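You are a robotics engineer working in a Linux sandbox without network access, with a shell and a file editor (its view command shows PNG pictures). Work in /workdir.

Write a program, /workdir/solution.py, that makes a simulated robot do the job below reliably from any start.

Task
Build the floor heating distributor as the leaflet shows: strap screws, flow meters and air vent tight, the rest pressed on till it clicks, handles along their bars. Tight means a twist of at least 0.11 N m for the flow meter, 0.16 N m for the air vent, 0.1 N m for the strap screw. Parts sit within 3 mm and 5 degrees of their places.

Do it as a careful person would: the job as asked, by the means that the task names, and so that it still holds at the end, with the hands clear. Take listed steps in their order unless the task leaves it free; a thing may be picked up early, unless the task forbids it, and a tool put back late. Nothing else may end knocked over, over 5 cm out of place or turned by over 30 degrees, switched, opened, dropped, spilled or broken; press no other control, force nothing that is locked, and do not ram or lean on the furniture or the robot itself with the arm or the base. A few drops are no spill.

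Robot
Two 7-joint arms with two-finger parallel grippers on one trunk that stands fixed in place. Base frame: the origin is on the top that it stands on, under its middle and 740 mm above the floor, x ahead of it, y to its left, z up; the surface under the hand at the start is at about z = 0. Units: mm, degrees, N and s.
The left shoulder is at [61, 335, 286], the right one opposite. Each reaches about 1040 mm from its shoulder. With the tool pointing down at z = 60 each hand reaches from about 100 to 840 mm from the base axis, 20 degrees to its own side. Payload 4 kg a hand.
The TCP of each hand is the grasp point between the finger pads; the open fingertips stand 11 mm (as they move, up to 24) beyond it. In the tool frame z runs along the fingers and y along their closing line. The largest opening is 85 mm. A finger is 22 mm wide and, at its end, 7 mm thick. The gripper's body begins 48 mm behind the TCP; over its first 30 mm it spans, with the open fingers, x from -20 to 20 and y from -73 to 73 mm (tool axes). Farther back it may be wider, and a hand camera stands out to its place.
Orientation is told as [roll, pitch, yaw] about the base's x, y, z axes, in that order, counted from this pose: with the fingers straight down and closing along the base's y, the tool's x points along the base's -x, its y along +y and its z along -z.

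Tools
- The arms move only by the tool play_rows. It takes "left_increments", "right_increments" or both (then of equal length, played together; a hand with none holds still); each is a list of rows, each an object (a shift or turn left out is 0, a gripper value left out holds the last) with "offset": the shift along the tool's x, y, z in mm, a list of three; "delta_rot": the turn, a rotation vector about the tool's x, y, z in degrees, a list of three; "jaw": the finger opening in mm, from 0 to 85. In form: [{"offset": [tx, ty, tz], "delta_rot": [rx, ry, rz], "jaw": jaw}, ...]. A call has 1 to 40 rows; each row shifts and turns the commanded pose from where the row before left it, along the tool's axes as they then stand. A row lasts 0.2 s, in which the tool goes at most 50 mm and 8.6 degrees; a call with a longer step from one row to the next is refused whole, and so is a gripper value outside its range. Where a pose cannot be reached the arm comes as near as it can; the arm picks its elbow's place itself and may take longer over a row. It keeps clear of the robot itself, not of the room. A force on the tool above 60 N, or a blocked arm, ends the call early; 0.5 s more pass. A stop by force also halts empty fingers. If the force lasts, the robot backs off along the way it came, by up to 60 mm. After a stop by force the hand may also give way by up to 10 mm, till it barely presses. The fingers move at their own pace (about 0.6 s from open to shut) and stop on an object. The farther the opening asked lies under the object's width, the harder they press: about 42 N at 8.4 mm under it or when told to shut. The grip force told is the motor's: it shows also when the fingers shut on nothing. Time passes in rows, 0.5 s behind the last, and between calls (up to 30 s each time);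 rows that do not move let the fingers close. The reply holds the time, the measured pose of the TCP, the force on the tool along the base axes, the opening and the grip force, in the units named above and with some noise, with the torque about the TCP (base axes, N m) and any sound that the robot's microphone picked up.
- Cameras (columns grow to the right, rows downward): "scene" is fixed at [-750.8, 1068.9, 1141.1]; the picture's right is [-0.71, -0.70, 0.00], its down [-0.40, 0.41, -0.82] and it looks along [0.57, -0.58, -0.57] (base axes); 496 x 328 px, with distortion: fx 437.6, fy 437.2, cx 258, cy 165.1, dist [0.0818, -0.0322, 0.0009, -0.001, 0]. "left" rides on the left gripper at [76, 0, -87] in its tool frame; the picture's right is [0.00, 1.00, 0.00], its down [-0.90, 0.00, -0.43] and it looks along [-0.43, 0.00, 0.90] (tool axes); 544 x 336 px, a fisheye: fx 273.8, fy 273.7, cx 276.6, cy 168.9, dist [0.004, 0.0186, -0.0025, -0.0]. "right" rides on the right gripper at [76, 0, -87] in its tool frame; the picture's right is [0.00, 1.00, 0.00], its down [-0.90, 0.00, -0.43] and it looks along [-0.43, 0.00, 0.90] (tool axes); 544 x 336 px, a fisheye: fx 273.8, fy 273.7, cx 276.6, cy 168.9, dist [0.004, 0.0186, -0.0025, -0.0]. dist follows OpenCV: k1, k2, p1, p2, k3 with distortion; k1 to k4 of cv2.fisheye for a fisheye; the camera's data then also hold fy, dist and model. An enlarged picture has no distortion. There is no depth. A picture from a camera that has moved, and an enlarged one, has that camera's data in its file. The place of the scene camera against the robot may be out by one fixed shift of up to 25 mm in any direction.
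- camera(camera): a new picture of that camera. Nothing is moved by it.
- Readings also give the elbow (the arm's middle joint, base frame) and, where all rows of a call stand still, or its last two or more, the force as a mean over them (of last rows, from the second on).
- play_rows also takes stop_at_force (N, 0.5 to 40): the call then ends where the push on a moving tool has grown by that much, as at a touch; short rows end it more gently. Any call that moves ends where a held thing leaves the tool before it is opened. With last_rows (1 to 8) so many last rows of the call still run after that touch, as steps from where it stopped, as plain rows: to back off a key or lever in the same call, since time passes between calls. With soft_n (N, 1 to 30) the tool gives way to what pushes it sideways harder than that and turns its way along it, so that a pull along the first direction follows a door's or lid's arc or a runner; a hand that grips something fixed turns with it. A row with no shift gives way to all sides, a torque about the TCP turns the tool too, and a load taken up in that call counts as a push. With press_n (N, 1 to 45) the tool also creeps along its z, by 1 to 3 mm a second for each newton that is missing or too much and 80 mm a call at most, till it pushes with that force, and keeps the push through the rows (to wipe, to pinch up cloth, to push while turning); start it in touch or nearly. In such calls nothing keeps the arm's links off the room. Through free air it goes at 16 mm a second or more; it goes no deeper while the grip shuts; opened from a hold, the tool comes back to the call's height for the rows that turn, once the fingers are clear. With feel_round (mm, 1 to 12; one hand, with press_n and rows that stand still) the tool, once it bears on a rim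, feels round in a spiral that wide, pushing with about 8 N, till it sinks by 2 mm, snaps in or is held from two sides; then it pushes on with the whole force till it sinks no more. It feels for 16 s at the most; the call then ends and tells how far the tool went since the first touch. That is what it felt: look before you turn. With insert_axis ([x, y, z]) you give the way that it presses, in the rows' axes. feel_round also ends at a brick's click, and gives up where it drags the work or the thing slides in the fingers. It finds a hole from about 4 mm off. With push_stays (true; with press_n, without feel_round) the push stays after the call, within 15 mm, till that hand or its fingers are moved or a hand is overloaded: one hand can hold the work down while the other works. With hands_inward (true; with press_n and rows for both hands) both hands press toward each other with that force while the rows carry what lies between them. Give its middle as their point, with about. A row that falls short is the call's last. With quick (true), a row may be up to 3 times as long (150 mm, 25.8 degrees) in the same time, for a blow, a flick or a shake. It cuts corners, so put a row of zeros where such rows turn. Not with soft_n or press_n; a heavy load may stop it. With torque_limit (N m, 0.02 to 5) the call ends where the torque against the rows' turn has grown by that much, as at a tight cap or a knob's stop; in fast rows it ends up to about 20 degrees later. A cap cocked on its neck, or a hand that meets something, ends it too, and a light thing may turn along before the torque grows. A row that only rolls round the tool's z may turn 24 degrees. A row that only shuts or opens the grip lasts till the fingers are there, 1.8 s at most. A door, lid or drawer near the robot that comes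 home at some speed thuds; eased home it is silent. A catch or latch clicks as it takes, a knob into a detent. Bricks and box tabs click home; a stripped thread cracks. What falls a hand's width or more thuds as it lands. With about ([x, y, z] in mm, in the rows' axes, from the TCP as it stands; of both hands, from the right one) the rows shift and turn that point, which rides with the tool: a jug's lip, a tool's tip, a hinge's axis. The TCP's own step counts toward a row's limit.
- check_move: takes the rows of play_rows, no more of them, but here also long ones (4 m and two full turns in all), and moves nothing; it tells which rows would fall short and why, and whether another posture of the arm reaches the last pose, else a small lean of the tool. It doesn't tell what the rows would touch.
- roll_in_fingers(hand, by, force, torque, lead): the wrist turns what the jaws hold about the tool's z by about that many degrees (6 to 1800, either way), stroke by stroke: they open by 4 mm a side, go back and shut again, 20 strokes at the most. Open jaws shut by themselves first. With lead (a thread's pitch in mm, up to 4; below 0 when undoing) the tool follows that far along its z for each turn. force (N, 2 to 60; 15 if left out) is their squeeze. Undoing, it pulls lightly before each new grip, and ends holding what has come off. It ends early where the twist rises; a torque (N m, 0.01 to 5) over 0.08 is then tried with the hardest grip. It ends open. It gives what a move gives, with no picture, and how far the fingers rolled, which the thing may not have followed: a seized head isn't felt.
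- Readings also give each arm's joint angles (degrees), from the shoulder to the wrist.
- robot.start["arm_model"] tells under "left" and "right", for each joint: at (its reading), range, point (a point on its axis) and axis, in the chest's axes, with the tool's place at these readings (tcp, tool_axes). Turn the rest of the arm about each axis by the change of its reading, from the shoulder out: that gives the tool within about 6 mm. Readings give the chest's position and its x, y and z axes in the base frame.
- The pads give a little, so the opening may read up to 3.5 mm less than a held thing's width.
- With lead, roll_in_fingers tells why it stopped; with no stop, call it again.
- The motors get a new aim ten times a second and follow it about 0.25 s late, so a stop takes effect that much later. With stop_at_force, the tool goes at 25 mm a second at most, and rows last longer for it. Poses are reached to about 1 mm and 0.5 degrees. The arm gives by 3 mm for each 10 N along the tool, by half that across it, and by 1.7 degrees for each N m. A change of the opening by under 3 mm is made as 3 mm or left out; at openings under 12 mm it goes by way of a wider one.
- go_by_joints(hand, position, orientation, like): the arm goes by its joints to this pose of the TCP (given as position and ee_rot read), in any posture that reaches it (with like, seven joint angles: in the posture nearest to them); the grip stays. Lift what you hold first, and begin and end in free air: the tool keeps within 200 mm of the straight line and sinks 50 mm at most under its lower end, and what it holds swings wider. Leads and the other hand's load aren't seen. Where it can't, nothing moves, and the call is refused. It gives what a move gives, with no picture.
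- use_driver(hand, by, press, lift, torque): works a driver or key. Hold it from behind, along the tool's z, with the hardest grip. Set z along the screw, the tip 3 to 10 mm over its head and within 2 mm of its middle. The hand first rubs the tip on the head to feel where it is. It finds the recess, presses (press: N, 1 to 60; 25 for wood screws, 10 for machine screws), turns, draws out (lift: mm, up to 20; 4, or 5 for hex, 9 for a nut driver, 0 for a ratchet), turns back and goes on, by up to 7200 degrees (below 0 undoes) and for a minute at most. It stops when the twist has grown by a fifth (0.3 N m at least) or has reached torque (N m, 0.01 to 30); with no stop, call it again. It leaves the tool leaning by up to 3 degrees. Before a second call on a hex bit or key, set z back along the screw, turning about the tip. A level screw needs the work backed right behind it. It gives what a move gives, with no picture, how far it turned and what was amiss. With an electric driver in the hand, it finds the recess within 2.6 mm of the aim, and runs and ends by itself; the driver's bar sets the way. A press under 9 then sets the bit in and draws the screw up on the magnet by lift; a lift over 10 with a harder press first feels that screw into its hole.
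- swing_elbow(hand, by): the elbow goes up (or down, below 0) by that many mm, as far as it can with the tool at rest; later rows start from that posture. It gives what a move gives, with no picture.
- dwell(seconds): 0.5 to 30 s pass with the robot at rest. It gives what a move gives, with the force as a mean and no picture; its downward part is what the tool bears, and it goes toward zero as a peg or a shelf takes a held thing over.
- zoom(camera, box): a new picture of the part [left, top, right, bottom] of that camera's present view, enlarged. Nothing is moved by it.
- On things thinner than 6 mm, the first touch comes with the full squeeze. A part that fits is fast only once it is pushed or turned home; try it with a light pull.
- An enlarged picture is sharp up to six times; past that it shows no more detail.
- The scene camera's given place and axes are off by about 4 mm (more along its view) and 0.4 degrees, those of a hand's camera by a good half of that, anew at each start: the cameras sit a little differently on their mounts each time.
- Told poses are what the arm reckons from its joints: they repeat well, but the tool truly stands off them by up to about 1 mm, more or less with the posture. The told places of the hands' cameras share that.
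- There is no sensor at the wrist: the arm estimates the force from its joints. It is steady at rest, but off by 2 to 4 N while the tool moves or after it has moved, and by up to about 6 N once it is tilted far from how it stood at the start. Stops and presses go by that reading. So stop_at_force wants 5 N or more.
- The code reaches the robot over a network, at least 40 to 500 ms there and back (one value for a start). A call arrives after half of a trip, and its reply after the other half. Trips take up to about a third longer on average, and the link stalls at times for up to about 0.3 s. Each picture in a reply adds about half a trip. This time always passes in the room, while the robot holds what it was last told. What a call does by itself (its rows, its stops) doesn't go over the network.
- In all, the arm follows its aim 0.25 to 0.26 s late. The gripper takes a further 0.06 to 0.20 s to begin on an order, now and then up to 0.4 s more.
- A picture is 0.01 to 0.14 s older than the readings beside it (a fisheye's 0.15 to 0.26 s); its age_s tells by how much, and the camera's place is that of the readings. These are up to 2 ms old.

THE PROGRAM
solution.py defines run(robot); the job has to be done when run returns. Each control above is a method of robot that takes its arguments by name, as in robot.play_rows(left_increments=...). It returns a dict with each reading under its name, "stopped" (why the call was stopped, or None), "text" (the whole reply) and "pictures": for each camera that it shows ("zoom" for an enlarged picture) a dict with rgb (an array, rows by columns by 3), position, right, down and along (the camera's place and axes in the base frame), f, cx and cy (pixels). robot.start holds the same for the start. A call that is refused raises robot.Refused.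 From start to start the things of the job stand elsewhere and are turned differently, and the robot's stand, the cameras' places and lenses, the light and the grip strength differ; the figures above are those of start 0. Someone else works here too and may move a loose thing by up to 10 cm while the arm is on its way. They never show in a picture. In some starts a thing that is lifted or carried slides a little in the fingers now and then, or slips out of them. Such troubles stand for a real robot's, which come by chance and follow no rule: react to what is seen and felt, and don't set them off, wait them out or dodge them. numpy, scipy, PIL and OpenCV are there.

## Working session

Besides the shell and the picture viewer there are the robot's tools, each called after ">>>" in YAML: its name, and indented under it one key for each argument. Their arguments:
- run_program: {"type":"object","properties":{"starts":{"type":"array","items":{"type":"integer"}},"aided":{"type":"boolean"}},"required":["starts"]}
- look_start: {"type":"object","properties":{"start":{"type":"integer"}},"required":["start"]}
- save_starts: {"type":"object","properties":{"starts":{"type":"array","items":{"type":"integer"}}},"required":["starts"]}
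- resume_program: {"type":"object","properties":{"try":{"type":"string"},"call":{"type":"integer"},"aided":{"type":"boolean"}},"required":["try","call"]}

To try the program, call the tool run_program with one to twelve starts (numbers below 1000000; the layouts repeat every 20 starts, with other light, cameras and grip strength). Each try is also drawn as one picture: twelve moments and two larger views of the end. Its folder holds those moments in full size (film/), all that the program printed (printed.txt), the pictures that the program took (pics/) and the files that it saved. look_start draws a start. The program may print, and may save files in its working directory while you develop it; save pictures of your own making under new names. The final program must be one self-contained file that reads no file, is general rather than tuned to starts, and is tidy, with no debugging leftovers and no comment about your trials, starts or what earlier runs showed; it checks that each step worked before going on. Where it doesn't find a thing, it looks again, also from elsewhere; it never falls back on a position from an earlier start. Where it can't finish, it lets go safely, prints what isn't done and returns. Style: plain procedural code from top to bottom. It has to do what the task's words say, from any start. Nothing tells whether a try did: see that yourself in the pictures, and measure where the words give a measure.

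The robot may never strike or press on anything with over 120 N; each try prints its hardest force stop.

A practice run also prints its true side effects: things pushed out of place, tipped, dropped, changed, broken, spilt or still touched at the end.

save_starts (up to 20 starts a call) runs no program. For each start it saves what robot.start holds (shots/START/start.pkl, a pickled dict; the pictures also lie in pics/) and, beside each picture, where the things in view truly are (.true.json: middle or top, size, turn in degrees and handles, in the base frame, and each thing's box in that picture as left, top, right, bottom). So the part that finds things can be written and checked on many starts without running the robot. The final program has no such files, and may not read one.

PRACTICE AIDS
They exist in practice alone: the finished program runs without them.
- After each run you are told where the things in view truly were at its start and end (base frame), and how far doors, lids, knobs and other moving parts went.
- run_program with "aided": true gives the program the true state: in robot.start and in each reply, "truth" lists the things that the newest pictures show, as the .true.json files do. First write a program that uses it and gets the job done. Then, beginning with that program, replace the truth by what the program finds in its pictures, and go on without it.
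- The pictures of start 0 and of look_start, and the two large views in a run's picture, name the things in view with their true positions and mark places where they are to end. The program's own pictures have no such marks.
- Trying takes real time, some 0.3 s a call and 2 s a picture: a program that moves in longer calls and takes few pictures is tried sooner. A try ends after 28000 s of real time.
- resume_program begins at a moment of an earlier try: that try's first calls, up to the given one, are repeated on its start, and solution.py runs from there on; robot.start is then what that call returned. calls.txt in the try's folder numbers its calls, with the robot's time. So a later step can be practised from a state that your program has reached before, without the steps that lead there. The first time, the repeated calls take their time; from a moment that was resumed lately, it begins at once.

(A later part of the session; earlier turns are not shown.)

```bash
cd /workdir && cat src/e1_look.py src/e2_find.py
```

```text
# ---------------------------------------------------------------- taking pictures

FISHEYE_F, FISHEYE_CENTRE, FISHEYE_SIZE = 273.8, np.array([276.6, 168.9]), np.array([544, 336])
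TURNS = np.array([0, 45, -45, 90, -90, 135, -135])


def snap(hand, point, size):
    """An enlarged picture about that many mm wide round a point, with a mask of what the robot leaves free."""
    x, y, z = apply(inverse(tool_of(hand) @ CAMERA), point)
    centre = FISHEYE_CENTRE + FISHEYE_F * np.arctan2(np.hypot(x, y), z) * unit(np.array([x, y]))
    half = min(FISHEYE_F * np.arctan(size / 2 / np.linalg.norm([x, y, z])), 160)
    centre = np.clip(centre, half, FISHEYE_SIZE - half)
    picture = call('zoom', camera=hand, box=np.r_[centre - half, centre + half].tolist())['pictures']['zoom']
    told = frame(picture['position'], picture['along'], picture['down'])
    view = {'hand': hand, 'told': told, 'pose': told @ STATE['mount'][hand], 'f': picture['f'],
            'centre': np.array([picture['cx'], picture['cy']]), 'rgb': np.asarray(picture['rgb'])}
    view['free'] = free_mask(view)
    view['grippers'] = [(round(opening_of(each)), tool_of(each)) for each in HANDS]
    view['openings'] = [opening_of(each) for each in HANDS]; view['truth'] = STATE['reading'].get('truth')  #dev
    return view


def between_fingers(view):
    """The view for a thing that is held: the grippers hide only what is behind them."""
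    screens = [([{**p, 'planes': p['planes'] - [0, 0, 0, 0.8]} for p in finger_shape(opening) + PALM[:3]], tool)
               for opening, tool in view['grippers']]
    return {**view, 'free': np.pad(np.ones(np.subtract(view['free'].shape, 8), np.uint8), 4), 'screens': screens}


def free_mask(view):
    """1 where neither the arms nor the grippers hide the scene."""
    mask = np.zeros(view['rgb'].shape[:2], np.uint8)
    to_camera = inverse(view['pose'])
    for hand in HANDS:
        tool = tool_of(hand)
        pieces = [apply(tool, p['corners']) for p in finger_shape(round(opening_of(hand))) + PALM]
        balls = skeleton(hand, joints_of(hand))[:20]
        pieces += [ball[:3] + ball[3] * unit(np.array(list(itertools.product((-1, 0, 1), repeat=3)))) for ball in balls]
        for corners in pieces + [p['corners'] for p in ROBOT_FEET]:
            if apply(to_camera, corners)[:, 2].min() > 5:
                cv2.fillConvexPoly(mask, cv2.convexHull(project(view, corners).round().astype(np.int32)), 1)
    mask[[0, -1]] = mask[:, [0, -1]] = 1
    return 1 - cv2.dilate(mask, np.ones((7, 7), np.uint8))


def sight_lines(hand, joints, targets):
    """The share of the targets that this arm's camera sees past the arms and the leaflet."""
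    eye = (arm_pose(hand, joints)[0] @ CAMERA)[:3, 3]
    columns = [np.linspace([60, y, 0, 50], [60, y, 290, 50], 7) for y in (-330, 330)]
    balls = np.concatenate([skeleton(hand, joints)[:20], skeleton(OTHER[hand], joints_of(OTHER[hand]))] + columns)
    rays = targets - eye
    share = np.clip((balls[:, :3] - eye) @ rays.T / (rays ** 2).sum(1), 0, 1)
    seen = (np.linalg.norm(eye + share[..., None] * rays - balls[:, None, :3], axis=2) > balls[:, 3:]).all(0)
    for leaflet in things_of('leaflet'):
        local = inverse(leaflet['pose'])
        seen &= ~hidden(SHAPES['leaflet'], apply(local, targets), apply(local, eye))
    return seen.mean()


def things_of(*kinds):
    return [thing for thing in STATE['things'] if thing['kind'] in kinds]


def viewpoint(point, distance, yaw, tilt):
    """The tool's pose that has the point in the picture above the fingers, seen from a tilt off the vertical."""
    sight = shift(*point) @ turn(Z, yaw) @ turn(Y, tilt) @ turn(Z, -90) @ turn(X, 180) @ shift(z=-distance)
    return sight @ inverse(CAMERA @ turn(X, 10))


def look_at(hand, point, size, distance=500, tilts=(0, 20, -20), turns=TURNS):
    """Goes to where the camera best sees the ground round a point, and takes a picture."""
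    heights, points = airspace() + 2, load_skin(hand)
    targets = point + size / 2.6 * np.array(list(itertools.product((-1, 0, 1), (-1, 0, 1), [0])))
    outward, choices = heading(point - [60, SIDE[hand] * 330, 0]), []
    for tilt, aside in itertools.product(tilts, turns):
        goal = viewpoint(point, distance, outward + aside, tilt)
        joints = next((q for q in itertools.islice(postures(hand, goal), 2)
                       if free_posture(hand, q, heights, points)), None)
        if joints is not None:
            choices.append((sight_lines(hand, joints, targets) - 0.002 * len(choices), goal, joints))
            if choices[-1][0] > 0.9:
                break
    for _, goal, joints in sorted(choices, key=lambda choice: -choice[0])[:3]:
        try:
            travel(hand, goal, joints)
        except Trouble:
            continue
        rest(hand, 1)
        return snap(hand, point, size)
    return None


# ---------------------------------------------------------------- finding things in pictures

COLOURS = ('red', 'brass', 'blue', 'steel', 'white', 'black', 'dull', 'ground', 'plate', 'wood', 'straight', 'slanted')


def above(values, level, width):
    return np.clip(0.5 + (values - level) / width, 0, 1)


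def wood_colour(planes, free):
    """The colour of the table's wood all over a picture, carried across whatever else is in it."""
    small, free = planes[::8, ::8], free[::8, ::8] > 0
    warm = free & (np.abs(small[..., 1:] - [0.17, 0.29]) < [0.14, 0.11]).all(2)
    overall = np.median(small[warm], axis=0) if warm.sum() > 300 else [np.median(small[..., 0]), 0.19, 0.29]
    wood = overall = np.float32(overall) + np.zeros_like(small)
    for _ in range(3):
        weight = (free * np.exp(-(((small - wood) / np.float32([0.6, 0.05, 0.06])) ** 2).sum(2)))[..., None]
        wood = cv2.GaussianBlur(weight * small + 0.02 * overall, (0, 0), 6)
        wood /= cv2.GaussianBlur(weight + 0.02, (0, 0), 6)[..., None]
    return cv2.resize(wood, planes.shape[1::-1])


def colour_maps(view):
    """At half size, from 0 to 255: how well each pixel agrees with each colour, and how edges run on the table."""
    if 'maps' not in view:
        planes = colour_planes(view['rgb'])
        light, reddish, yellowish = cv2.split(planes - wood_colour(planes, view['free']))
        red, brass = above(reddish, 0.22, 0.15), above(yellowish, 0.13, 0.12)
        blue = above(-yellowish, 0.35, 0.1) * above(-reddish, 0.12, 0.08)
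        pale = above(-reddish, 0.06, 0.06) * above(-yellowish, 0.08, 0.08) * (1 - blue)
        ground = 1 - np.maximum.reduce([red, brass, blue, pale])
        gx, gy = gradients(view)
        edges = ((gx - 1j * gy) ** 2).sum(2) / ((gx * gx + gy * gy).sum(2) + 0.025 ** 2)
        edges *= np.exp(2j * np.radians(heading(view['pose'][:3, 0])))
        maps = [red, brass, blue, pale, pale * above(light, 0, 0.4), pale * above(-light, 0.1, 0.4),
                pale * above(-light, -0.12, 0.25), ground, ground * above(-yellowish, 0.09, 0.08),
                ground * above(yellowish, -0.09, 0.08), 0.5 + edges.real / 2, 0.5 + edges.imag / 2]
        view['maps'] = np.dstack([cv2.pyrDown(np.uint8(255 * image)) for image in maps])
    return view['maps']


def colour_weights(shape, which, seen):
    """For an image of piece numbers: how much each pixel counts toward each colour; small patches count more."""
    colours = np.array([p['colour'] for p in shape] + ['any'])[which]
    masks = {colour: (colours == colour) & seen for colour in set(colours[seen]) - {'any'}}
    total = sum(np.sqrt(mask.sum()) for mask in masks.values())
    weights = {colour: 0.7 * mask / np.sqrt(mask.sum()) / total for colour, mask in masks.items()}
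    rim = (cv2.dilate(np.uint8(which >= 0), np.ones((5, 5), np.uint8)) > 0) & (which < 0) & seen
    return {COLOURS.index(colour): w for colour, w in {**weights, 'ground': 0.3 * rim / max(rim.sum(), 1)}.items()}


def colour_score(view, kind, pose):
    """How well a picture's colours agree with a thing at this pose, and the share of it that is in view."""
    pixels = project(view, apply(pose, corners_of(SHAPES[kind])))
    pitch = max(np.sqrt(cv2.contourArea(cv2.convexHull(np.float32(pixels))) / 350), 1)
    grid = np.dstack(np.meshgrid(*[np.arange(low - 3 * pitch, high + 3 * pitch, pitch)
                                   for low, high in zip(pixels.min(0), pixels.max(0))]))
    camera = inverse(pose) @ view['pose']
    rays = np.c_[(grid.reshape(-1, 2) - view['centre']) / view['f'], np.ones(grid.size // 2)] @ camera[:3, :3].T
    which = cast(SHAPES[kind], camera[:3, 3], rays)[1].reshape(grid.shape[:2])
    seen, values = sample(view['free'], grid) > 0, sample(colour_maps(view), grid / 2) / 255
    score = sum((weight * values[..., colour]).sum() for colour, weight in colour_weights(SHAPES[kind], which, seen).items())
    return score, (seen & (which >= 0)).sum() / max((which >= 0).sum(), 1)


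@functools.cache
def pattern(kind, number, cell):
    """A resting thing seen from above: its level, and its pixels' weights for the colours and the edge directions."""
    shape, pose = SHAPES[kind], rested(kind, RESTS[kind][number][0])
    half = int(np.linalg.norm(apply(pose, corners_of(shape))[:, :2], axis=1).max() / cell) + 4
    grid = cell * np.dstack(np.meshgrid(*[np.arange(-half, half + 1.0)] * 2)).reshape(-1, 2)
    starts = apply(inverse(pose), np.c_[grid, np.full(len(grid), 300)])
    depth, which = cast(shape, starts, np.tile(-pose[2, :3], (len(grid), 1)))
    weights = colour_weights(shape, which.reshape(2 * half + 1, -1), np.ones((2 * half + 1,) * 2, bool))
    points, way = outline(shape, apply(inverse(pose), [0, 0, 3000]), cell / 2)
    points, way = apply(pose, points), way @ pose[:3, :3].T
    edges = np.zeros((2 * half + 1,) * 2, complex)
    np.add.at(edges, tuple((points[:, 1::-1] / cell + half).round().astype(int).T),
              -(way[:, 0] + 1j * way[:, 1]) ** 2 / len(points))
    return np.median(300 - depth[which >= 0]), weights, edges


def mosaic(views, level, cell):
    """The views' maps laid side by side on a level (rows along y), and the place of the first cell."""
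    spans = [on_plane(view, [[0, 0], [543, 0], [0, 543], [543, 543]], level)[:, :2] for view in views]
    spans = [np.clip([span.min(0), span.max(0)], [-130, -850], [800, 850]) // cell for span in spans]
    first, last = np.min(spans, axis=(0, 1)), np.max(spans, axis=(0, 1))
    total = np.full((*np.int32(last - first)[::-1] + 1, len(COLOURS)), 1e-9, np.float32)
    total[..., :-2], total[..., -2:], weights = 1e-9 * 100, 1e-9 * 128, total[..., :1].copy()
    for view, (low, high) in zip(views, spans):
        x, y = np.meshgrid(*[cell * np.arange(a, b + 1) for a, b in zip(low, high)])
        pixels = np.float32(project(view, np.dstack([x, y, np.full(x.shape, level)])))
        weight = cv2.remap(view['free'], pixels, None, cv2.INTER_NEAREST) * np.exp(-((pixels - 272) ** 2).sum(2) / 1e4)
        blur = int(np.linalg.norm(pixels[0, 0] - pixels[0, min(1, len(x[0]) - 1)]) / 2 + 0.5) | 1
        window = tuple(slice(int(a), int(b) + 1) for a, b in zip(low - first, high - first))[::-1]
        total[window] += weight[..., None] * cv2.remap(cv2.blur(colour_maps(view), (min(blur, 9),) * 2), pixels / 2, None, 1)
        weights[window] += weight[..., None]
    total /= 255 * weights
    total[..., -2:] = 2 * total[..., -2:] - 1
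    return total, first * cell


def on_table(spot, margin=0):
    """Whether a spot is on the top round the plate."""
    return all((np.abs(spot[:2] - apply(plate['pose'], [0, 0, 0])[:2]) < np.array([392, 604]) - margin).all()
               for plate in things_of('plate'))


def ground_at(spot):
    """The level of the table, or of the plate, at a spot."""
    return 12 * any((np.abs(apply(inverse(plate['pose']), [*spot[:2], 0])[:2]) < [95, 170]).all()
                    for plate in things_of('plate'))


def rough_matches(views, kinds, usual_only):
    """Places and turns on the table at which the kinds' patterns match the views."""
    cell = float(np.interp(min(LENGTHS[kind] for kind in kinds), [20, 60, 200], [1.5, 2.5, 4]).round(1))
    cases = [(kind, number) for kind in kinds for number in range(1 if usual_only else len(RESTS[kind]))]
    matches = []
    for level in {round(pattern(*case, cell)[0] / 16) * 16 for case in cases}:
        maps, corner = mosaic(views, level, cell)
        size = [cv2.getOptimalDFTSize(n + int(max(LENGTHS[kind] for kind in kinds) / cell) + 12) for n in maps.shape[:2]]
        spectrum = functools.cache(lambda colour: scipy.fft.rfft2(maps[..., colour], size))
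        for kind, number in cases:
            height, weights, edges = pattern(kind, number, cell)
            if round(height / 16) * 16 != level:
                continue
            turned, period = RESTS[kind][number]
            share = 0.75 if kind in ('cradle', 'block') else 0.3
            best, best_yaw = np.zeros((2, *maps.shape[:2]), np.float32)
            for yaw in np.arange(0, max(period, 1), np.clip(400 * cell / LENGTHS[kind], 5, 20)):
                spin = cv2.getRotationMatrix2D((len(edges) // 2,) * 2, 180 - yaw, 1)
                spun = 1.6 * share * edges * np.exp(2j * np.radians(yaw))
                kernels = {**{colour: (1 - share) * w for colour, w in weights.items()}, -2: spun.real, -1: spun.imag}
                score = scipy.fft.irfft2(sum(spectrum(colour) * scipy.fft.rfft2(cv2.warpAffine(np.float32(k), spin, k.shape), size)
                                             for colour, k in kernels.items()), size)
                score = score[len(edges) // 2:, len(edges) // 2:][:len(best), :best.shape[1]]
                best_yaw[score > best] = yaw
                best = np.maximum(best, score)
            peaks = np.argwhere((best == cv2.dilate(best, np.ones((7, 7), np.uint8))) & (best > 0.45))
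            peaks = [(peak, corner + cell * peak[::-1]) for peak in sorted(peaks, key=lambda p: -best[tuple(p)])[:300]]
            matches += [{'kind': kind, 'rest': number, 'score': best[tuple(peak)],
                         'pose': rested(kind, turn(Z, best_yaw[tuple(peak)]) @ turned, *spot, ground_at(spot))}
                        for peak, spot in peaks if on_table(spot)][:12]
    return sorted(matches, key=lambda match: -match['score'])


def footprint(thing):
    return cv2.convexHull(np.float32(apply(thing['pose'], corners_of(SHAPES[thing['kind']]))[:, :2]))


def clash(a, b):
    """Whether two things would take up much the same place."""
    if np.linalg.norm(middle_of(a) - middle_of(b)) > (LENGTHS[a['kind']] + LENGTHS[b['kind']]) / 2:
        return False
    prints = footprint(a), footprint(b)
    return cv2.intersectConvexConvex(*prints)[0] > 0.45 * min(map(cv2.contourArea, prints))


def best_views(views, thing, count):
    """The views that show most of a thing, nearest to their middle."""
    corners = apply(thing['pose'], corners_of(SHAPES[thing['kind']]))
    merits = [(sample(view['free'], project(view, corners)) > 0).mean()
              - np.linalg.norm(project(view, middle_of(thing)) - 272) / 1500 for view in views]
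    return [views[k] for k in np.argsort(merits)[::-1][:count] if merits[k] > max(merits) - 0.3]


def likeness(views, kind, pose, edges):
    """From 0 to 1: how surely the views show this thing at this pose, given the score of its edges."""
    colours, shares = np.transpose([colour_score(view, kind, pose) for view in views])
    return edges ** 0.35 * (colours @ shares) / (shares.sum() + 1e-9) * min(1, shares.max() + 0.3)


def settled(part):
    """The nearest pose in which a part lies flat."""
    turned, middle = shift(*-part['pose'][:3, 3]) @ part['pose'], middle_of(part)
    up = turned[:3, :3] @ resting_up(part['kind'], turned[2, :3])
    return rested(part['kind'], tipped(up, Z) @ turned, *middle[:2], ground_at(middle))


def lying(views, kind, pose):
    """The best fit near a pose: flat on the ground or on a cradle, unless a propped pose fits clearly better."""
    shape, flat = SHAPES[kind], settled({'kind': kind, 'pose': pose})
    best = max((fit(views, shape, shift(z=rise) @ flat, (0, 1, 5), (5, 3, 2, 1)) for rise in (0, 5.8)[:1 + ('bar' in kind)]),
               key=lambda fitted: fitted[1])
    propped = max((fit(views, shape, guess, range(6), (6, 4, 2.5, 1.5, 1)) for guess in (pose, best[0])),
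                  key=lambda fitted: fitted[1])
    log('  flat %.2f propped %.2f' % (best[1], propped[1]), (apply(propped[0] - best[0], MIDDLES[kind])).round(1), round(angle_between(propped[0][2, :3], best[0][2, :3]), 1))  #dev
    return propped if propped[1] > best[1] + 0.08 else best


def refined(match, views):
    """A rough match fitted to the edges in the views that show it best."""
    kind, big = match['kind'], LENGTHS[match['kind']] > 100
    views = best_views(views, match, 4 if 'bar' in kind else 2)
    pose, edges = fit(views[:2], SHAPES[kind], match['pose'], range(6) if 'bar' in kind else (0, 1, 5),
                      (8, 5, 3, 1.5) if big else (4, 2.5, 1.5), count=300 if big else 150)
    if 'bar' in kind and edges > 0.3:
        pose, edges = lying(views[:2], kind, pose)
    return {'kind': kind, 'pose': pose, 'score': likeness(views, kind, pose, edges) * 0.93 ** bool(match['rest'])}


def without(view, things):
    """The view with these things masked out, but for the plate's flat and what is of wood."""
    free = view['free'].copy()
    for thing in things:
        for p in SHAPES[thing['kind']]:
            corners = apply(thing['pose'], p['corners'])
            if p['colour'] not in ('plate', 'wood') and apply(inverse(view['pose']), corners)[:, 2].min() > 5:
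                hull = cv2.convexHull(project(view, corners).round().astype(np.int32))
                cv2.fillConvexPoly(free, hull, 0)
                cv2.polylines(free, [hull], True, 0, 12 if thing['kind'] == 'leaflet' else 3)
    colour_maps(view)
    return {**view, 'free': free}


def behind(view, things):
    """The view for fitting a thing that these others may hide in part."""
    return {**view, 'screens': [(SHAPES[t['kind']], t['pose']) for t in things
                                if np.abs(project(view, middle_of(t)) - 272).max() < 900]}


def identify(views, wanted, known=(), usual_only=False, least=0.45):
    """Up to the wanted number of each kind of thing that the views show besides the known ones."""
    views, found = [without(view, known) for view in views], []
    matches = rough_matches(views, list(wanted), usual_only)
    for _ in range(sum(wanted.values()) + 8):
        sure = [thing['kind'] for thing in found if thing['score'] > 0.68]
        first = next((m for m in matches if sure.count(m['kind']) < wanted[m['kind']]), None)
        if first is None:
            break
        rivals = [m for m in matches if m['score'] > first['score'] - 0.2 and clash(m, first)]
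        tries = rivals[:4] + [{**m, 'pose': shift(*middle_of(m)) @ turn(Z, 180) @ shift(*-middle_of(m)) @ m['pose']}
                              for m in rivals[:2] if RESTS[m['kind']][m['rest']][1] == 360]
        best = max((refined(m, views) for m in tries), key=lambda thing: thing['score'])
        matches = [m for m in matches if not any(m is r for r in rivals) and not (best['score'] > 0.55 and clash(m, best))]
        found.append(best)
    kept = []
    for thing in sorted(found, key=lambda t: -t['score']):
        if (thing['score'] > least and not any(clash(thing, other) for other in kept)
                and sum(other['kind'] == thing['kind'] for other in kept) < wanted[thing['kind']]):
            kept.append(thing)
    return kept


def calibrate(hand, views, plate):
    """Finds how a camera sits on its mount, and the plate, so that the plate's edges agree in all its views."""
    for reach in (5, 3, 2, 1.2, 0.8):
        for view in views:
            view['pose'] = view['told'] @ STATE['mount'][hand]
        found = [edge_search(view, SHAPES['plate'], plate['pose'], reach, 900) for view in views]
        slides = [twisted(plate['pose'], 0.1 * np.eye(6)[k]) for k in (0, 1, 5)]
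        slopes = [10 * edge_slopes(view, f, slides + [twisted(view['pose'], -0.1 * step) for step in np.eye(6)])
                  for view, f in zip(views, found)]
        change = solve_edges(found, slopes, reach, np.r_[0.1, 0.1, 0.1, 1, 1, 1, 20, 20, 20])
        plate['pose'] = plate['pose'] @ shift(*change[:2]) @ turn(Z, change[2])
        STATE['mount'][hand] = STATE['mount'][hand] @ twisted(np.eye(4), change[3:])
    return edge_score(found)


def find_leaflet(views, plate):
    """The leaflet stands somewhere behind the plate and faces it."""
    views = sorted(views, key=lambda view: np.linalg.norm(view['pose'][:2, 3] - apply(plate, [150, 0, 0])[:2]))[:3]
    guesses = [plate @ shift(x, y) for x in range(140, 280, 20) for y in range(-90, 91, 30)]
    guess = max(guesses, key=lambda pose: sum(colour_score(view, 'leaflet', pose)[0] for view in views))
    return {'kind': 'leaflet', 'pose': fit(views, SHAPES['leaflet'], guess, (0, 1), (20, 12, 6, 3))[0]}
```

```bash
cd /workdir && cat src/f_survey.py src/g_plan.py
```

```text
# ---------------------------------------------------------------- getting to know the table

def nearer_hand(point):
    return 'left' if point[1] > 0 else 'right'


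def use(hand):
    """Gets the other arm out of the way."""
    park(OTHER[hand])
    return hand


def find_plate():
    views = []
    for (x, y), hand in itertools.product(((330, 110), (250, 330), (450, 330)), HANDS):
        views += filter(None, [look_at(use(hand), np.array([x, SIDE[hand] * y, 10]), 620)])
        found = identify(views, {'plate': 1}, least=0.33) if hand == HANDS[-1] else []
        for plate in found:
            plate['pose'] = plate['pose'] @ turn(Z, 180 * (plate['pose'][0, 0] < 0))
            return plate
    raise Trouble('the plate was not found')


def calibrate_at(hand, plate):
    """Looks at the brackets from many sides, to learn how the camera sits."""
    views = []
    for side, distance, tilt, aside in ((1, 230, 0, 0), (1, 230, 25, 80), (-1, 260, -20, 60), (0, 450, 0, 120),
                                        (1, 230, 0, 160), (0, 450, 15, -60), (-1, 260, 20, -45), (1, 230, -25, -100)):
        point = apply(plate['pose'], [0, 92 * side * SIDE[hand], 55])
        views += filter(None, [look_at(hand, point, 0.85 * distance, distance, (tilt, 0, 20, -20),
                                       aside + np.array([0, 20, -20, 40, -40]))])
    keep_views('cal_' + hand, views)  #dev
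    score = calibrate(hand, views, plate)
    log('cal', hand, len(views), STATE['mount'][hand][:3, 3].round(2), rotvec(STATE['mount'][hand]).round(2), round(score, 2), plate['pose'][:3, 3].round(1))  #dev
    if len(views) < 4 or score < 0.3:
        STATE['mount'][hand] = np.eye(4)


def tour(hand, staggered=False):
    """Close and wide views of a hand's half of the table."""
    close, wide, back = [], [], 95 * staggered
    for row, y in enumerate(np.array([95, 285, 475, 665]) - back):
        for x in (np.array([60, 250, 440, 630]) + back)[::(-1) ** row]:
            point = np.array([x, SIDE[hand] * y, 10.0])
            if on_table(point, -70) and (view := look_at(hand, point, 270, turns=TURNS + 70 * staggered)):
                close.append(view)
                if 150 < x < 540 and y < 500:
                    wide.append(snap(hand, point, 600))
    return close, wide


def survey():
    """Finds the plate, the parts, and all else that stands on the table."""
    plate = find_plate()
    STATE['things'].append(plate)
    close, wide = [], []
    for hand in HANDS[::-1]:
        calibrate_at(use(hand), plate)
        for views, more in zip((close, wide), tour(hand)):
            views += more
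    keep_views('small', close); keep_views('wide', wide)  #dev
    STATE['things'] = [plate, find_leaflet(wide, plate['pose'])]
    for views, kinds, usual_only, least in (
            (wide, ('flow bar', 'return bar', 'driver'), False, 0.45), (wide, ('cradle', 'cradle'), True, 0.72),
            (close, ('strap',), True, 0.45),
            (close, ('flow meter', 'actuator', 'air vent', 'thermometer', 'red handle', 'blue handle', 'lock ring',
                     'block'), True, 0.42),
            (close, ('screw', 'cap'), True, 0.38)):
        wanted = {kind: COUNTS.get(kind, kinds.count(kind)) for kind in kinds}
        STATE['things'] += identify(views, wanted, STATE['things'], usual_only, least)
    log('survey', *[f"{t['kind']}{middle_of(t).round().astype(int).tolist()}{t.get('score', 0):.2f}".replace(' ', '') for t in STATE['things']])  #dev
    return plate


def look_round(kind, point, others, least=0.5):
    """Looks for a thing of a kind near a point, from two sides."""
    views = []
    for hand, turns in ((nearer_hand(point), TURNS), (nearer_hand(point), TURNS + 100), (nearer_hand(-point), TURNS)):
        if len(views) < 2:
            views += filter(None, [look_at(use(hand), point, 260 + LENGTHS[kind], 450, turns=turns)])
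    return views and identify(views, {kind: 1}, others, least=least)


def search(kind, near=None):
    """Finds one more part of a kind: round where it was last, else anywhere on the table."""
    found = [] if near is None else look_round(kind, near, standing())
    for staggered, hand in itertools.product((True, False), HANDS if near is None or near[1] > 0 else HANDS[::-1]):
        if not found:
            close, wide = tour(use(hand), staggered)
            found = identify(wide if LENGTHS[kind] > 200 else close, {kind: 1}, standing(), least=0.42)
    if not found:
        raise Trouble(f'no {kind} was found')
    log('found', kind, middle_of(found[0]).round(), found[0]['pose'][2, :3].round(1), round(found[0]['score'], 2))  #dev
    STATE['things'] += found


def forget(part):
    """Drops a part from what is known, but for where to look for it first."""
    STATE['things'] = [thing for thing in STATE['things'] if thing is not part]
    STATE['last seen'][part['kind']] = middle_of(part) * [1, 1, 0]


def measure(part, views):
    """Fits a loose part to close views, lying flat unless they show otherwise; says how surely it is there."""
    kind, shape = part['kind'], SHAPES[part['kind']]
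    keep_case('m', views, part)  #dev
    views = [behind(view, standing(but=part)) for view in views]
    pose, edges = fit(views, shape, part['pose'], (0, 1, 5), (5, 3, 2, 1))
    if len(views) > 1:
        pose, edges = lying(views, kind, pose)
    part['pose'] = pose
    sure = likeness(views[-1:], kind, pose, edges)
    log('  measure', kind, middle_of(part).round(1), round(sure, 2), round(edges, 2), off_truth(part)); draw('m_' + kind, views[-1], [part])  #dev
    return sure


# ---------------------------------------------------------------- planning how to take a part to its seat

def bar_pinches(top):
    return [((x, 0, 0), Y, 34, 15, 'fit') for x in (-10, -45)] + [((0, 0, top / 2 - 19.6), Z, top + 39.2, 11, 'any')]


# Where a part can be pinched: the point between the pads, the closing line (None: any line across the axis), the
# width there, how far the fingertips go past the point, and the use: to fit the part, or with the pads' edge alone.
HANDLE_PINCHES = [((0, 0, 7), Y, 18, 5, 'fit'), ((-26, 0, 14), Y, 6, 5, 'edge'), ((0, 0, 7), Z, 14, 5, 'any')]
PINCHES = {
    'flow bar': bar_pinches(26.5), 'return bar': bar_pinches(25),
    'strap': [((0, y, 13.4), X, 18, 2, 'fit') for y in (-27, 27)] + [((0, 0, 12.8), Z, 4, 6, 'any')],
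    'screw': [((0, 0, 17.5), None, 10.5, 3, 'fit'), ((0, 0, -2.5), None, 5, 2, 'edge'), ((0, 0, 10), Z, 20, 4, 'any')],
    'flow meter': [((0, 0, 45), None, 15, 15, 'fit'), ((0, 0, 8), None, 25, 10, 'any'), ((0, 0, 30), Z, 61, 8, 'any')],
    'lock ring': [((0, 0, 7.5), None, 29, 5.5, 'fit'), ((0, 0, 7.5), Z, 15, 8, 'any')],
    'actuator': [((0, 0, 35), None, 40, 7, 'fit'), ((0, 0, 12), None, 40, 12, 'any'), ((0, 0, 26), Z, 52, 8, 'any')],
    'thermometer': [((0, 0, 19), None, 40, 7, 'fit'), ((0, 0, 13), Z, 26.5, 8, 'any')],
    'air vent': [((0, 0, 35), None, 32, 8, 'fit'), ((0, 0, 11), None, 32, 12, 'any'), ((0, 0, 26), Z, 53, 8, 'any')],
    'cap': [((0, 0, 8), None, 13, 6, 'fit'), ((0, 0, 11), None, 13, 3, 'fit'), ((0, 0, -6), None, 13, 5, 'edge')],
    'red handle': HANDLE_PINCHES, 'blue handle': HANDLE_PINCHES,
}
PITCHES = (0, 15, -15, 30, -30, 42, -42, 52, -52)
PAD = 11.0


def descent(hand, low, rise):
    """A posture, that far above a pose, from which the arm can come straight down to it; or None."""
    high = shift(z=rise) @ low
    if not 255 < np.linalg.norm(wrist_reach(hand, low)) < 715:
        return None
    for joints in itertools.islice(postures(hand, high), 3):
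        track = rehearse(hand, joints, between(high, low))
        if track and all(arms_clear(hand, q, parked_balls(OTHER[hand]), 28) for q in (joints, track[-1])):
            return joints
    return None


def headroom(heights, tool, points):
    """How far above a pose the tool has to be to travel."""
    return max(20, 4 - gap(heights, apply(tool, points)))


def awkwardness(hand, tool):
    """Grows as the arm has to fold up or stretch out, and as the wrist has to twist."""
    reach = wrist_reach(hand, tool)
    twist = abs(wrap(heading(tool[:3, 0]) - heading(reach)))
    return (max(0, 300 - np.linalg.norm(reach)) / 30 + max(0, np.linalg.norm(reach) - 560) / 60
            + twist / 400 + max(0, twist - 130) / 20)


def pinch_poses(part):
    """Each way to pinch a part where it lies, and by how much the tool may be raised from there."""
    pose, axis = part['pose'], part['pose'][:3, 2]
    down = -axis if axis[2] > 0.94 else -Z
    for number, (point, line, width, depth, purpose) in enumerate(PINCHES[part['kind']]):
        if line is None and abs(axis[2]) > 0.9:
            lines = [unit(np.cross(axis, turn(Z, yaw)[:3, 0])) for yaw in range(0, 360, 15)]
        else:
            lines = [s * (unit(np.cross(axis, Z)) if line is None else pose[:3, :3] @ line) for s in (1, -1)]
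        for closing, pitch in itertools.product(lines, [0] if purpose == 'edge' else PITCHES):
            if line is Z and abs(closing[2]) < 0.25 and LENGTHS[part['kind']] < 100:
                closing = unit(closing * [1, 1, 0])
            if abs(closing[2]) < 0.6:
                tool = frame(apply(pose, point) + (PAD - depth) * Z, down - closing * (down @ closing), closing)
                tool = tool @ turn(Y, pitch) @ shift(z=PAD - fingertip(width))
                spare = max((PAD - min(depth - 1.5, 2.5)) / np.abs(tool[2, :3]).max() - (PAD - depth), 2)
                yield {'tool': tool, 'width': width, 'spare': spare, 'cost': abs(pitch) / 12 + number / 10,
                       'direct': purpose == 'fit' and angle_between(tool[:3, 2], -axis) < 3}


def rough_pinches(part):
    """Ways to take a small part anyhow, which will do to get it out of a corner."""
    corners, middle = apply(part['pose'], corners_of(SHAPES[part['kind']])), middle_of(part)
    for yaw, offset in itertools.product(range(0, 360, 15), (0, 5, -5, 9, -9) if LENGTHS[part['kind']] < 55 else ()):
        tool = shift(*middle[:2], corners[:, 2].min() + 1) @ turn(Z, yaw) @ DOWN
        across = apply(inverse(tool), corners)[:, 1]
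        width = float(np.ptp(across).round())
        yield {'tool': tool @ shift(offset, (across.min() + across.max()) / 2, -fingertip(width)), 'width': width,
               'spare': middle[2] - corners[:, 2].min() - 3, 'cost': 8 + abs(offset) / 4, 'direct': False, 'rough': True}


def pinch_options(part, others):
    """The pinches for which the gripper has room; tight ones cost more."""
    own, heights, poses = height_map([part]), height_map(others), [*pinch_poses(part), *rough_pinches(part)]
    for margin, slack, cost in ((6, 9, 0), (3, 5, 1.5), (1, 2.5, 4)):
        around = widened(heights, margin)
        both, cramped = np.maximum(around, own), []
        for pinch in poses:
            opening = min(round(pinch['width'] + 2 * slack), 85)
            lack = 0.8 - min(gap(both, apply(pinch['tool'], gripper_skin(opening))),
                             gap(around, apply(pinch['tool'], gripper_skin(round(pinch['width'])))))
            if lack < pinch['spare']:
                yield {**pinch, 'tool': shift(z=max(lack, 0)) @ pinch['tool'], 'opening': opening,
                       'cost': pinch['cost'] + cost + max(lack, 0) / 5}
            if lack > min(pinch['spare'], 2):
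                cramped.append(pinch)
        poses = cramped


def place_of(seat):
    return seat['host']['part']['pose'] @ seat['local']


def plan_seating(hand, part, seat):
    """The turn about the seat's axis at which this hand can best set the part on it; or None."""
    if angle_between(part['grasp'][:3, 2], -Z) > 15:
        return None
    if 'maps' not in seat:
        heights = height_map([thing for thing in standing() if thing.get('seat') or thing['kind'] not in COUNTS])
        seat['maps'] = [widened(heights, margin) for margin in (6, 0)]
    tools = {spin: place_of(seat) @ turn(Z, spin) @ inverse(part['grasp']) for spin in range(0, 360, SPINS[part['kind']])}
    for heights, spin in itertools.product(seat['maps'], sorted(tools, key=lambda s: awkwardness(hand, tools[s]))):
        if (gap(heights, apply(tools[spin], gripper_skin(round(part['width'] + 8)))) > -2.5
                and descent(hand, tools[spin], 80) is not None):
            return spin
    return None


def grippers_clear(giver_opening, taker_opening, relative):
    """Whether the taker can come to this pose in the giver's frame, and the giver back off, without touching."""
    for pose in [relative @ shift(z=-back) for back in (0, 15, 30, 60)] + [shift(z=back) @ relative for back in (20, 50)]:
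        points = apply(pose, gripper_skin(round(taker_opening)))
        for p in finger_shape(round(giver_opening)) + PALM:
            if ((points @ p['planes'][:, :3].T + p['planes'][:, 3]).max(1) < 1.0).any():
                return False
    return True


def meeting(giver, relative):
    """Where the giver's tool goes for a handover, and the postures of both arms; or None."""
    apart = SIDE[giver] * (relative[:3, 2] - Z)
    up = -(relative[:3, 2] + Z) + 0.05 * X
    local = frame(apply(relative, [0, 0, 20]) / 2, up - unit(apart) * (up @ unit(apart)), apart)
    for spot, yaw in itertools.product(((340, 0, 240), (390, 0, 280)), (0, 25, -25)):
        tool = shift(*spot) @ turn(Z, yaw) @ inverse(local)
        far = tool @ relative @ shift(z=-130)
        first = next((q for q in itertools.islice(postures(giver, tool), 3)
                      if rehearse(giver, q, between(tool, tool @ shift(z=-130)))), None)
        second = next((q for q in itertools.islice(postures(OTHER[giver], far), 3)
                       if rehearse(OTHER[giver], q, between(far, tool @ relative))), None)
        if first is not None and second is not None and arms_clear(OTHER[giver], second, skeleton(giver, first), 30):
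            return tool, first, second
    return None


def plan_handover(giver, part, seat):
    """How the other hand can take the part along its axis so as to fit it; or None."""
    if angle_between(part['grasp'][:3, 2], -Z) < 70:
        return None
    for (point, line, width, depth, purpose), sign in itertools.product(PINCHES[part['kind']], (1, -1)):
        closing = sign * (np.cross(Z, part['grasp'][1, :3] + 1e-3) if line is None else line)
        hold = frame(point + (fingertip(width) - depth) * Z, -Z, closing)
        if (purpose == 'fit'
                and all(grippers_clear(part['width'] + more, width + more, part['grasp'] @ hold) for more in (0, 12))
                and plan_seating(OTHER[giver], {**part, 'grasp': inverse(hold), 'width': width}, seat) is not None
                and (place := meeting(giver, part['grasp'] @ hold))):
            return {'hold': hold, 'width': width, 'meeting': place}
    return None


def plan_pick(part, seat, others):
    """The best hand and pinch for a part: one that leads to its seat if there is any; or None."""
    options = [{**option, 'hand': hand} for option in pinch_options(part, others) for hand in HANDS]
    for option in options:
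        option['cost'] += awkwardness(option['hand'], option['tool']) + sum(
            2 + 5 * (miss(tool, option['tool']) < 12) for hand, tool in part.get('tried', []) if hand == option['hand'])
    best, heights = None, airspace()
    for option in sorted(options, key=lambda o: o['cost']):
        if best and (seat is None or option['cost'] > best['cost'] + 4):
            break
        hand, held = option['hand'], {**part, 'grasp': inverse(option['tool']) @ part['pose'], 'width': option['width']}
        leads_on = option['direct'] or angle_between(held['grasp'][:3, 2], -Z) >= 70 and not option.get('rough')
        rise = headroom(heights, option['tool'], gripper_skin(option['opening']))
        if (leads_on or not best) and all(descent(hand, option['tool'], up) is not None for up in (rise, rise + 50)):
            if seat and leads_on and (plan_seating(hand, held, seat) is not None if option['direct'] else plan_handover(hand, held, seat)):
                return {**option, 'leads on': True}
            best = best or {**option, 'leads on': False}
    return best


def plan_spot(hand, part):
    """A pose of the tool that lays the held part on a free spot, where both hands can reach it if that can be."""
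    hanging = DOWN @ part['grasp']
    hanging, up = shift(*-hanging[:3, 3]) @ hanging, hanging[:3, :3] @ resting_up(part['kind'], part['up'])
    heights, plate = widened(height_map(standing()), 22), things_of('plate')[0]['pose'][:2, 3]
    spots = np.array([spot for spot in itertools.product(range(120, 680, 20), range(-760, 760, 20)) if on_table(spot, 60)])
    reaches = np.linalg.norm(spots[:, None] - [[60, 335], [60, -335]], axis=2)
    costs = (np.linalg.norm(spots - tool_of(hand)[:2, 3], axis=1) + 8 * np.maximum(290 - reaches, 0).sum(1)
             + 3 * np.maximum(reaches - 600, 0).sum(1) + 8 * np.maximum(60 - (np.abs(spots - plate) - [95, 170]).max(1), 0))
    costs += 300 * (widened(heights, 60)[tuple((spots - MAP_CORNER).T)] > 60)
    points = gripper_skin(round(min(part['width'] + 10, 85)))
    for most in (54, 30, 0):
        turns = [rested(part['kind'], turn(Z, yaw) @ tipped(up, Z, most) @ hanging) for yaw in range(0, 360, 30)]
        if apply(turns[0] @ inverse(part['grasp']), points)[:, 2].min() < -3 and most:
            continue
        for spot in spots[np.argsort(costs)]:
            poses = [shift(*spot) @ pose for pose in turns]
            poses = [pose for pose in poses if gap(heights, apply(pose, SKINS[part['kind']][::3]) * [1, 1, 0]) == 0]
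            for tool in sorted((pose @ inverse(part['grasp']) for pose in poses), key=lambda t: awkwardness(hand, t)):
                lack = 0.5 - gap(heights, apply(tool, points))
                if lack < 12 and descent(hand, tool, 110) is not None:
                    return shift(z=max(lack, 0)) @ tool
    raise Trouble(f'there is no free spot for the {part["kind"]}')
```

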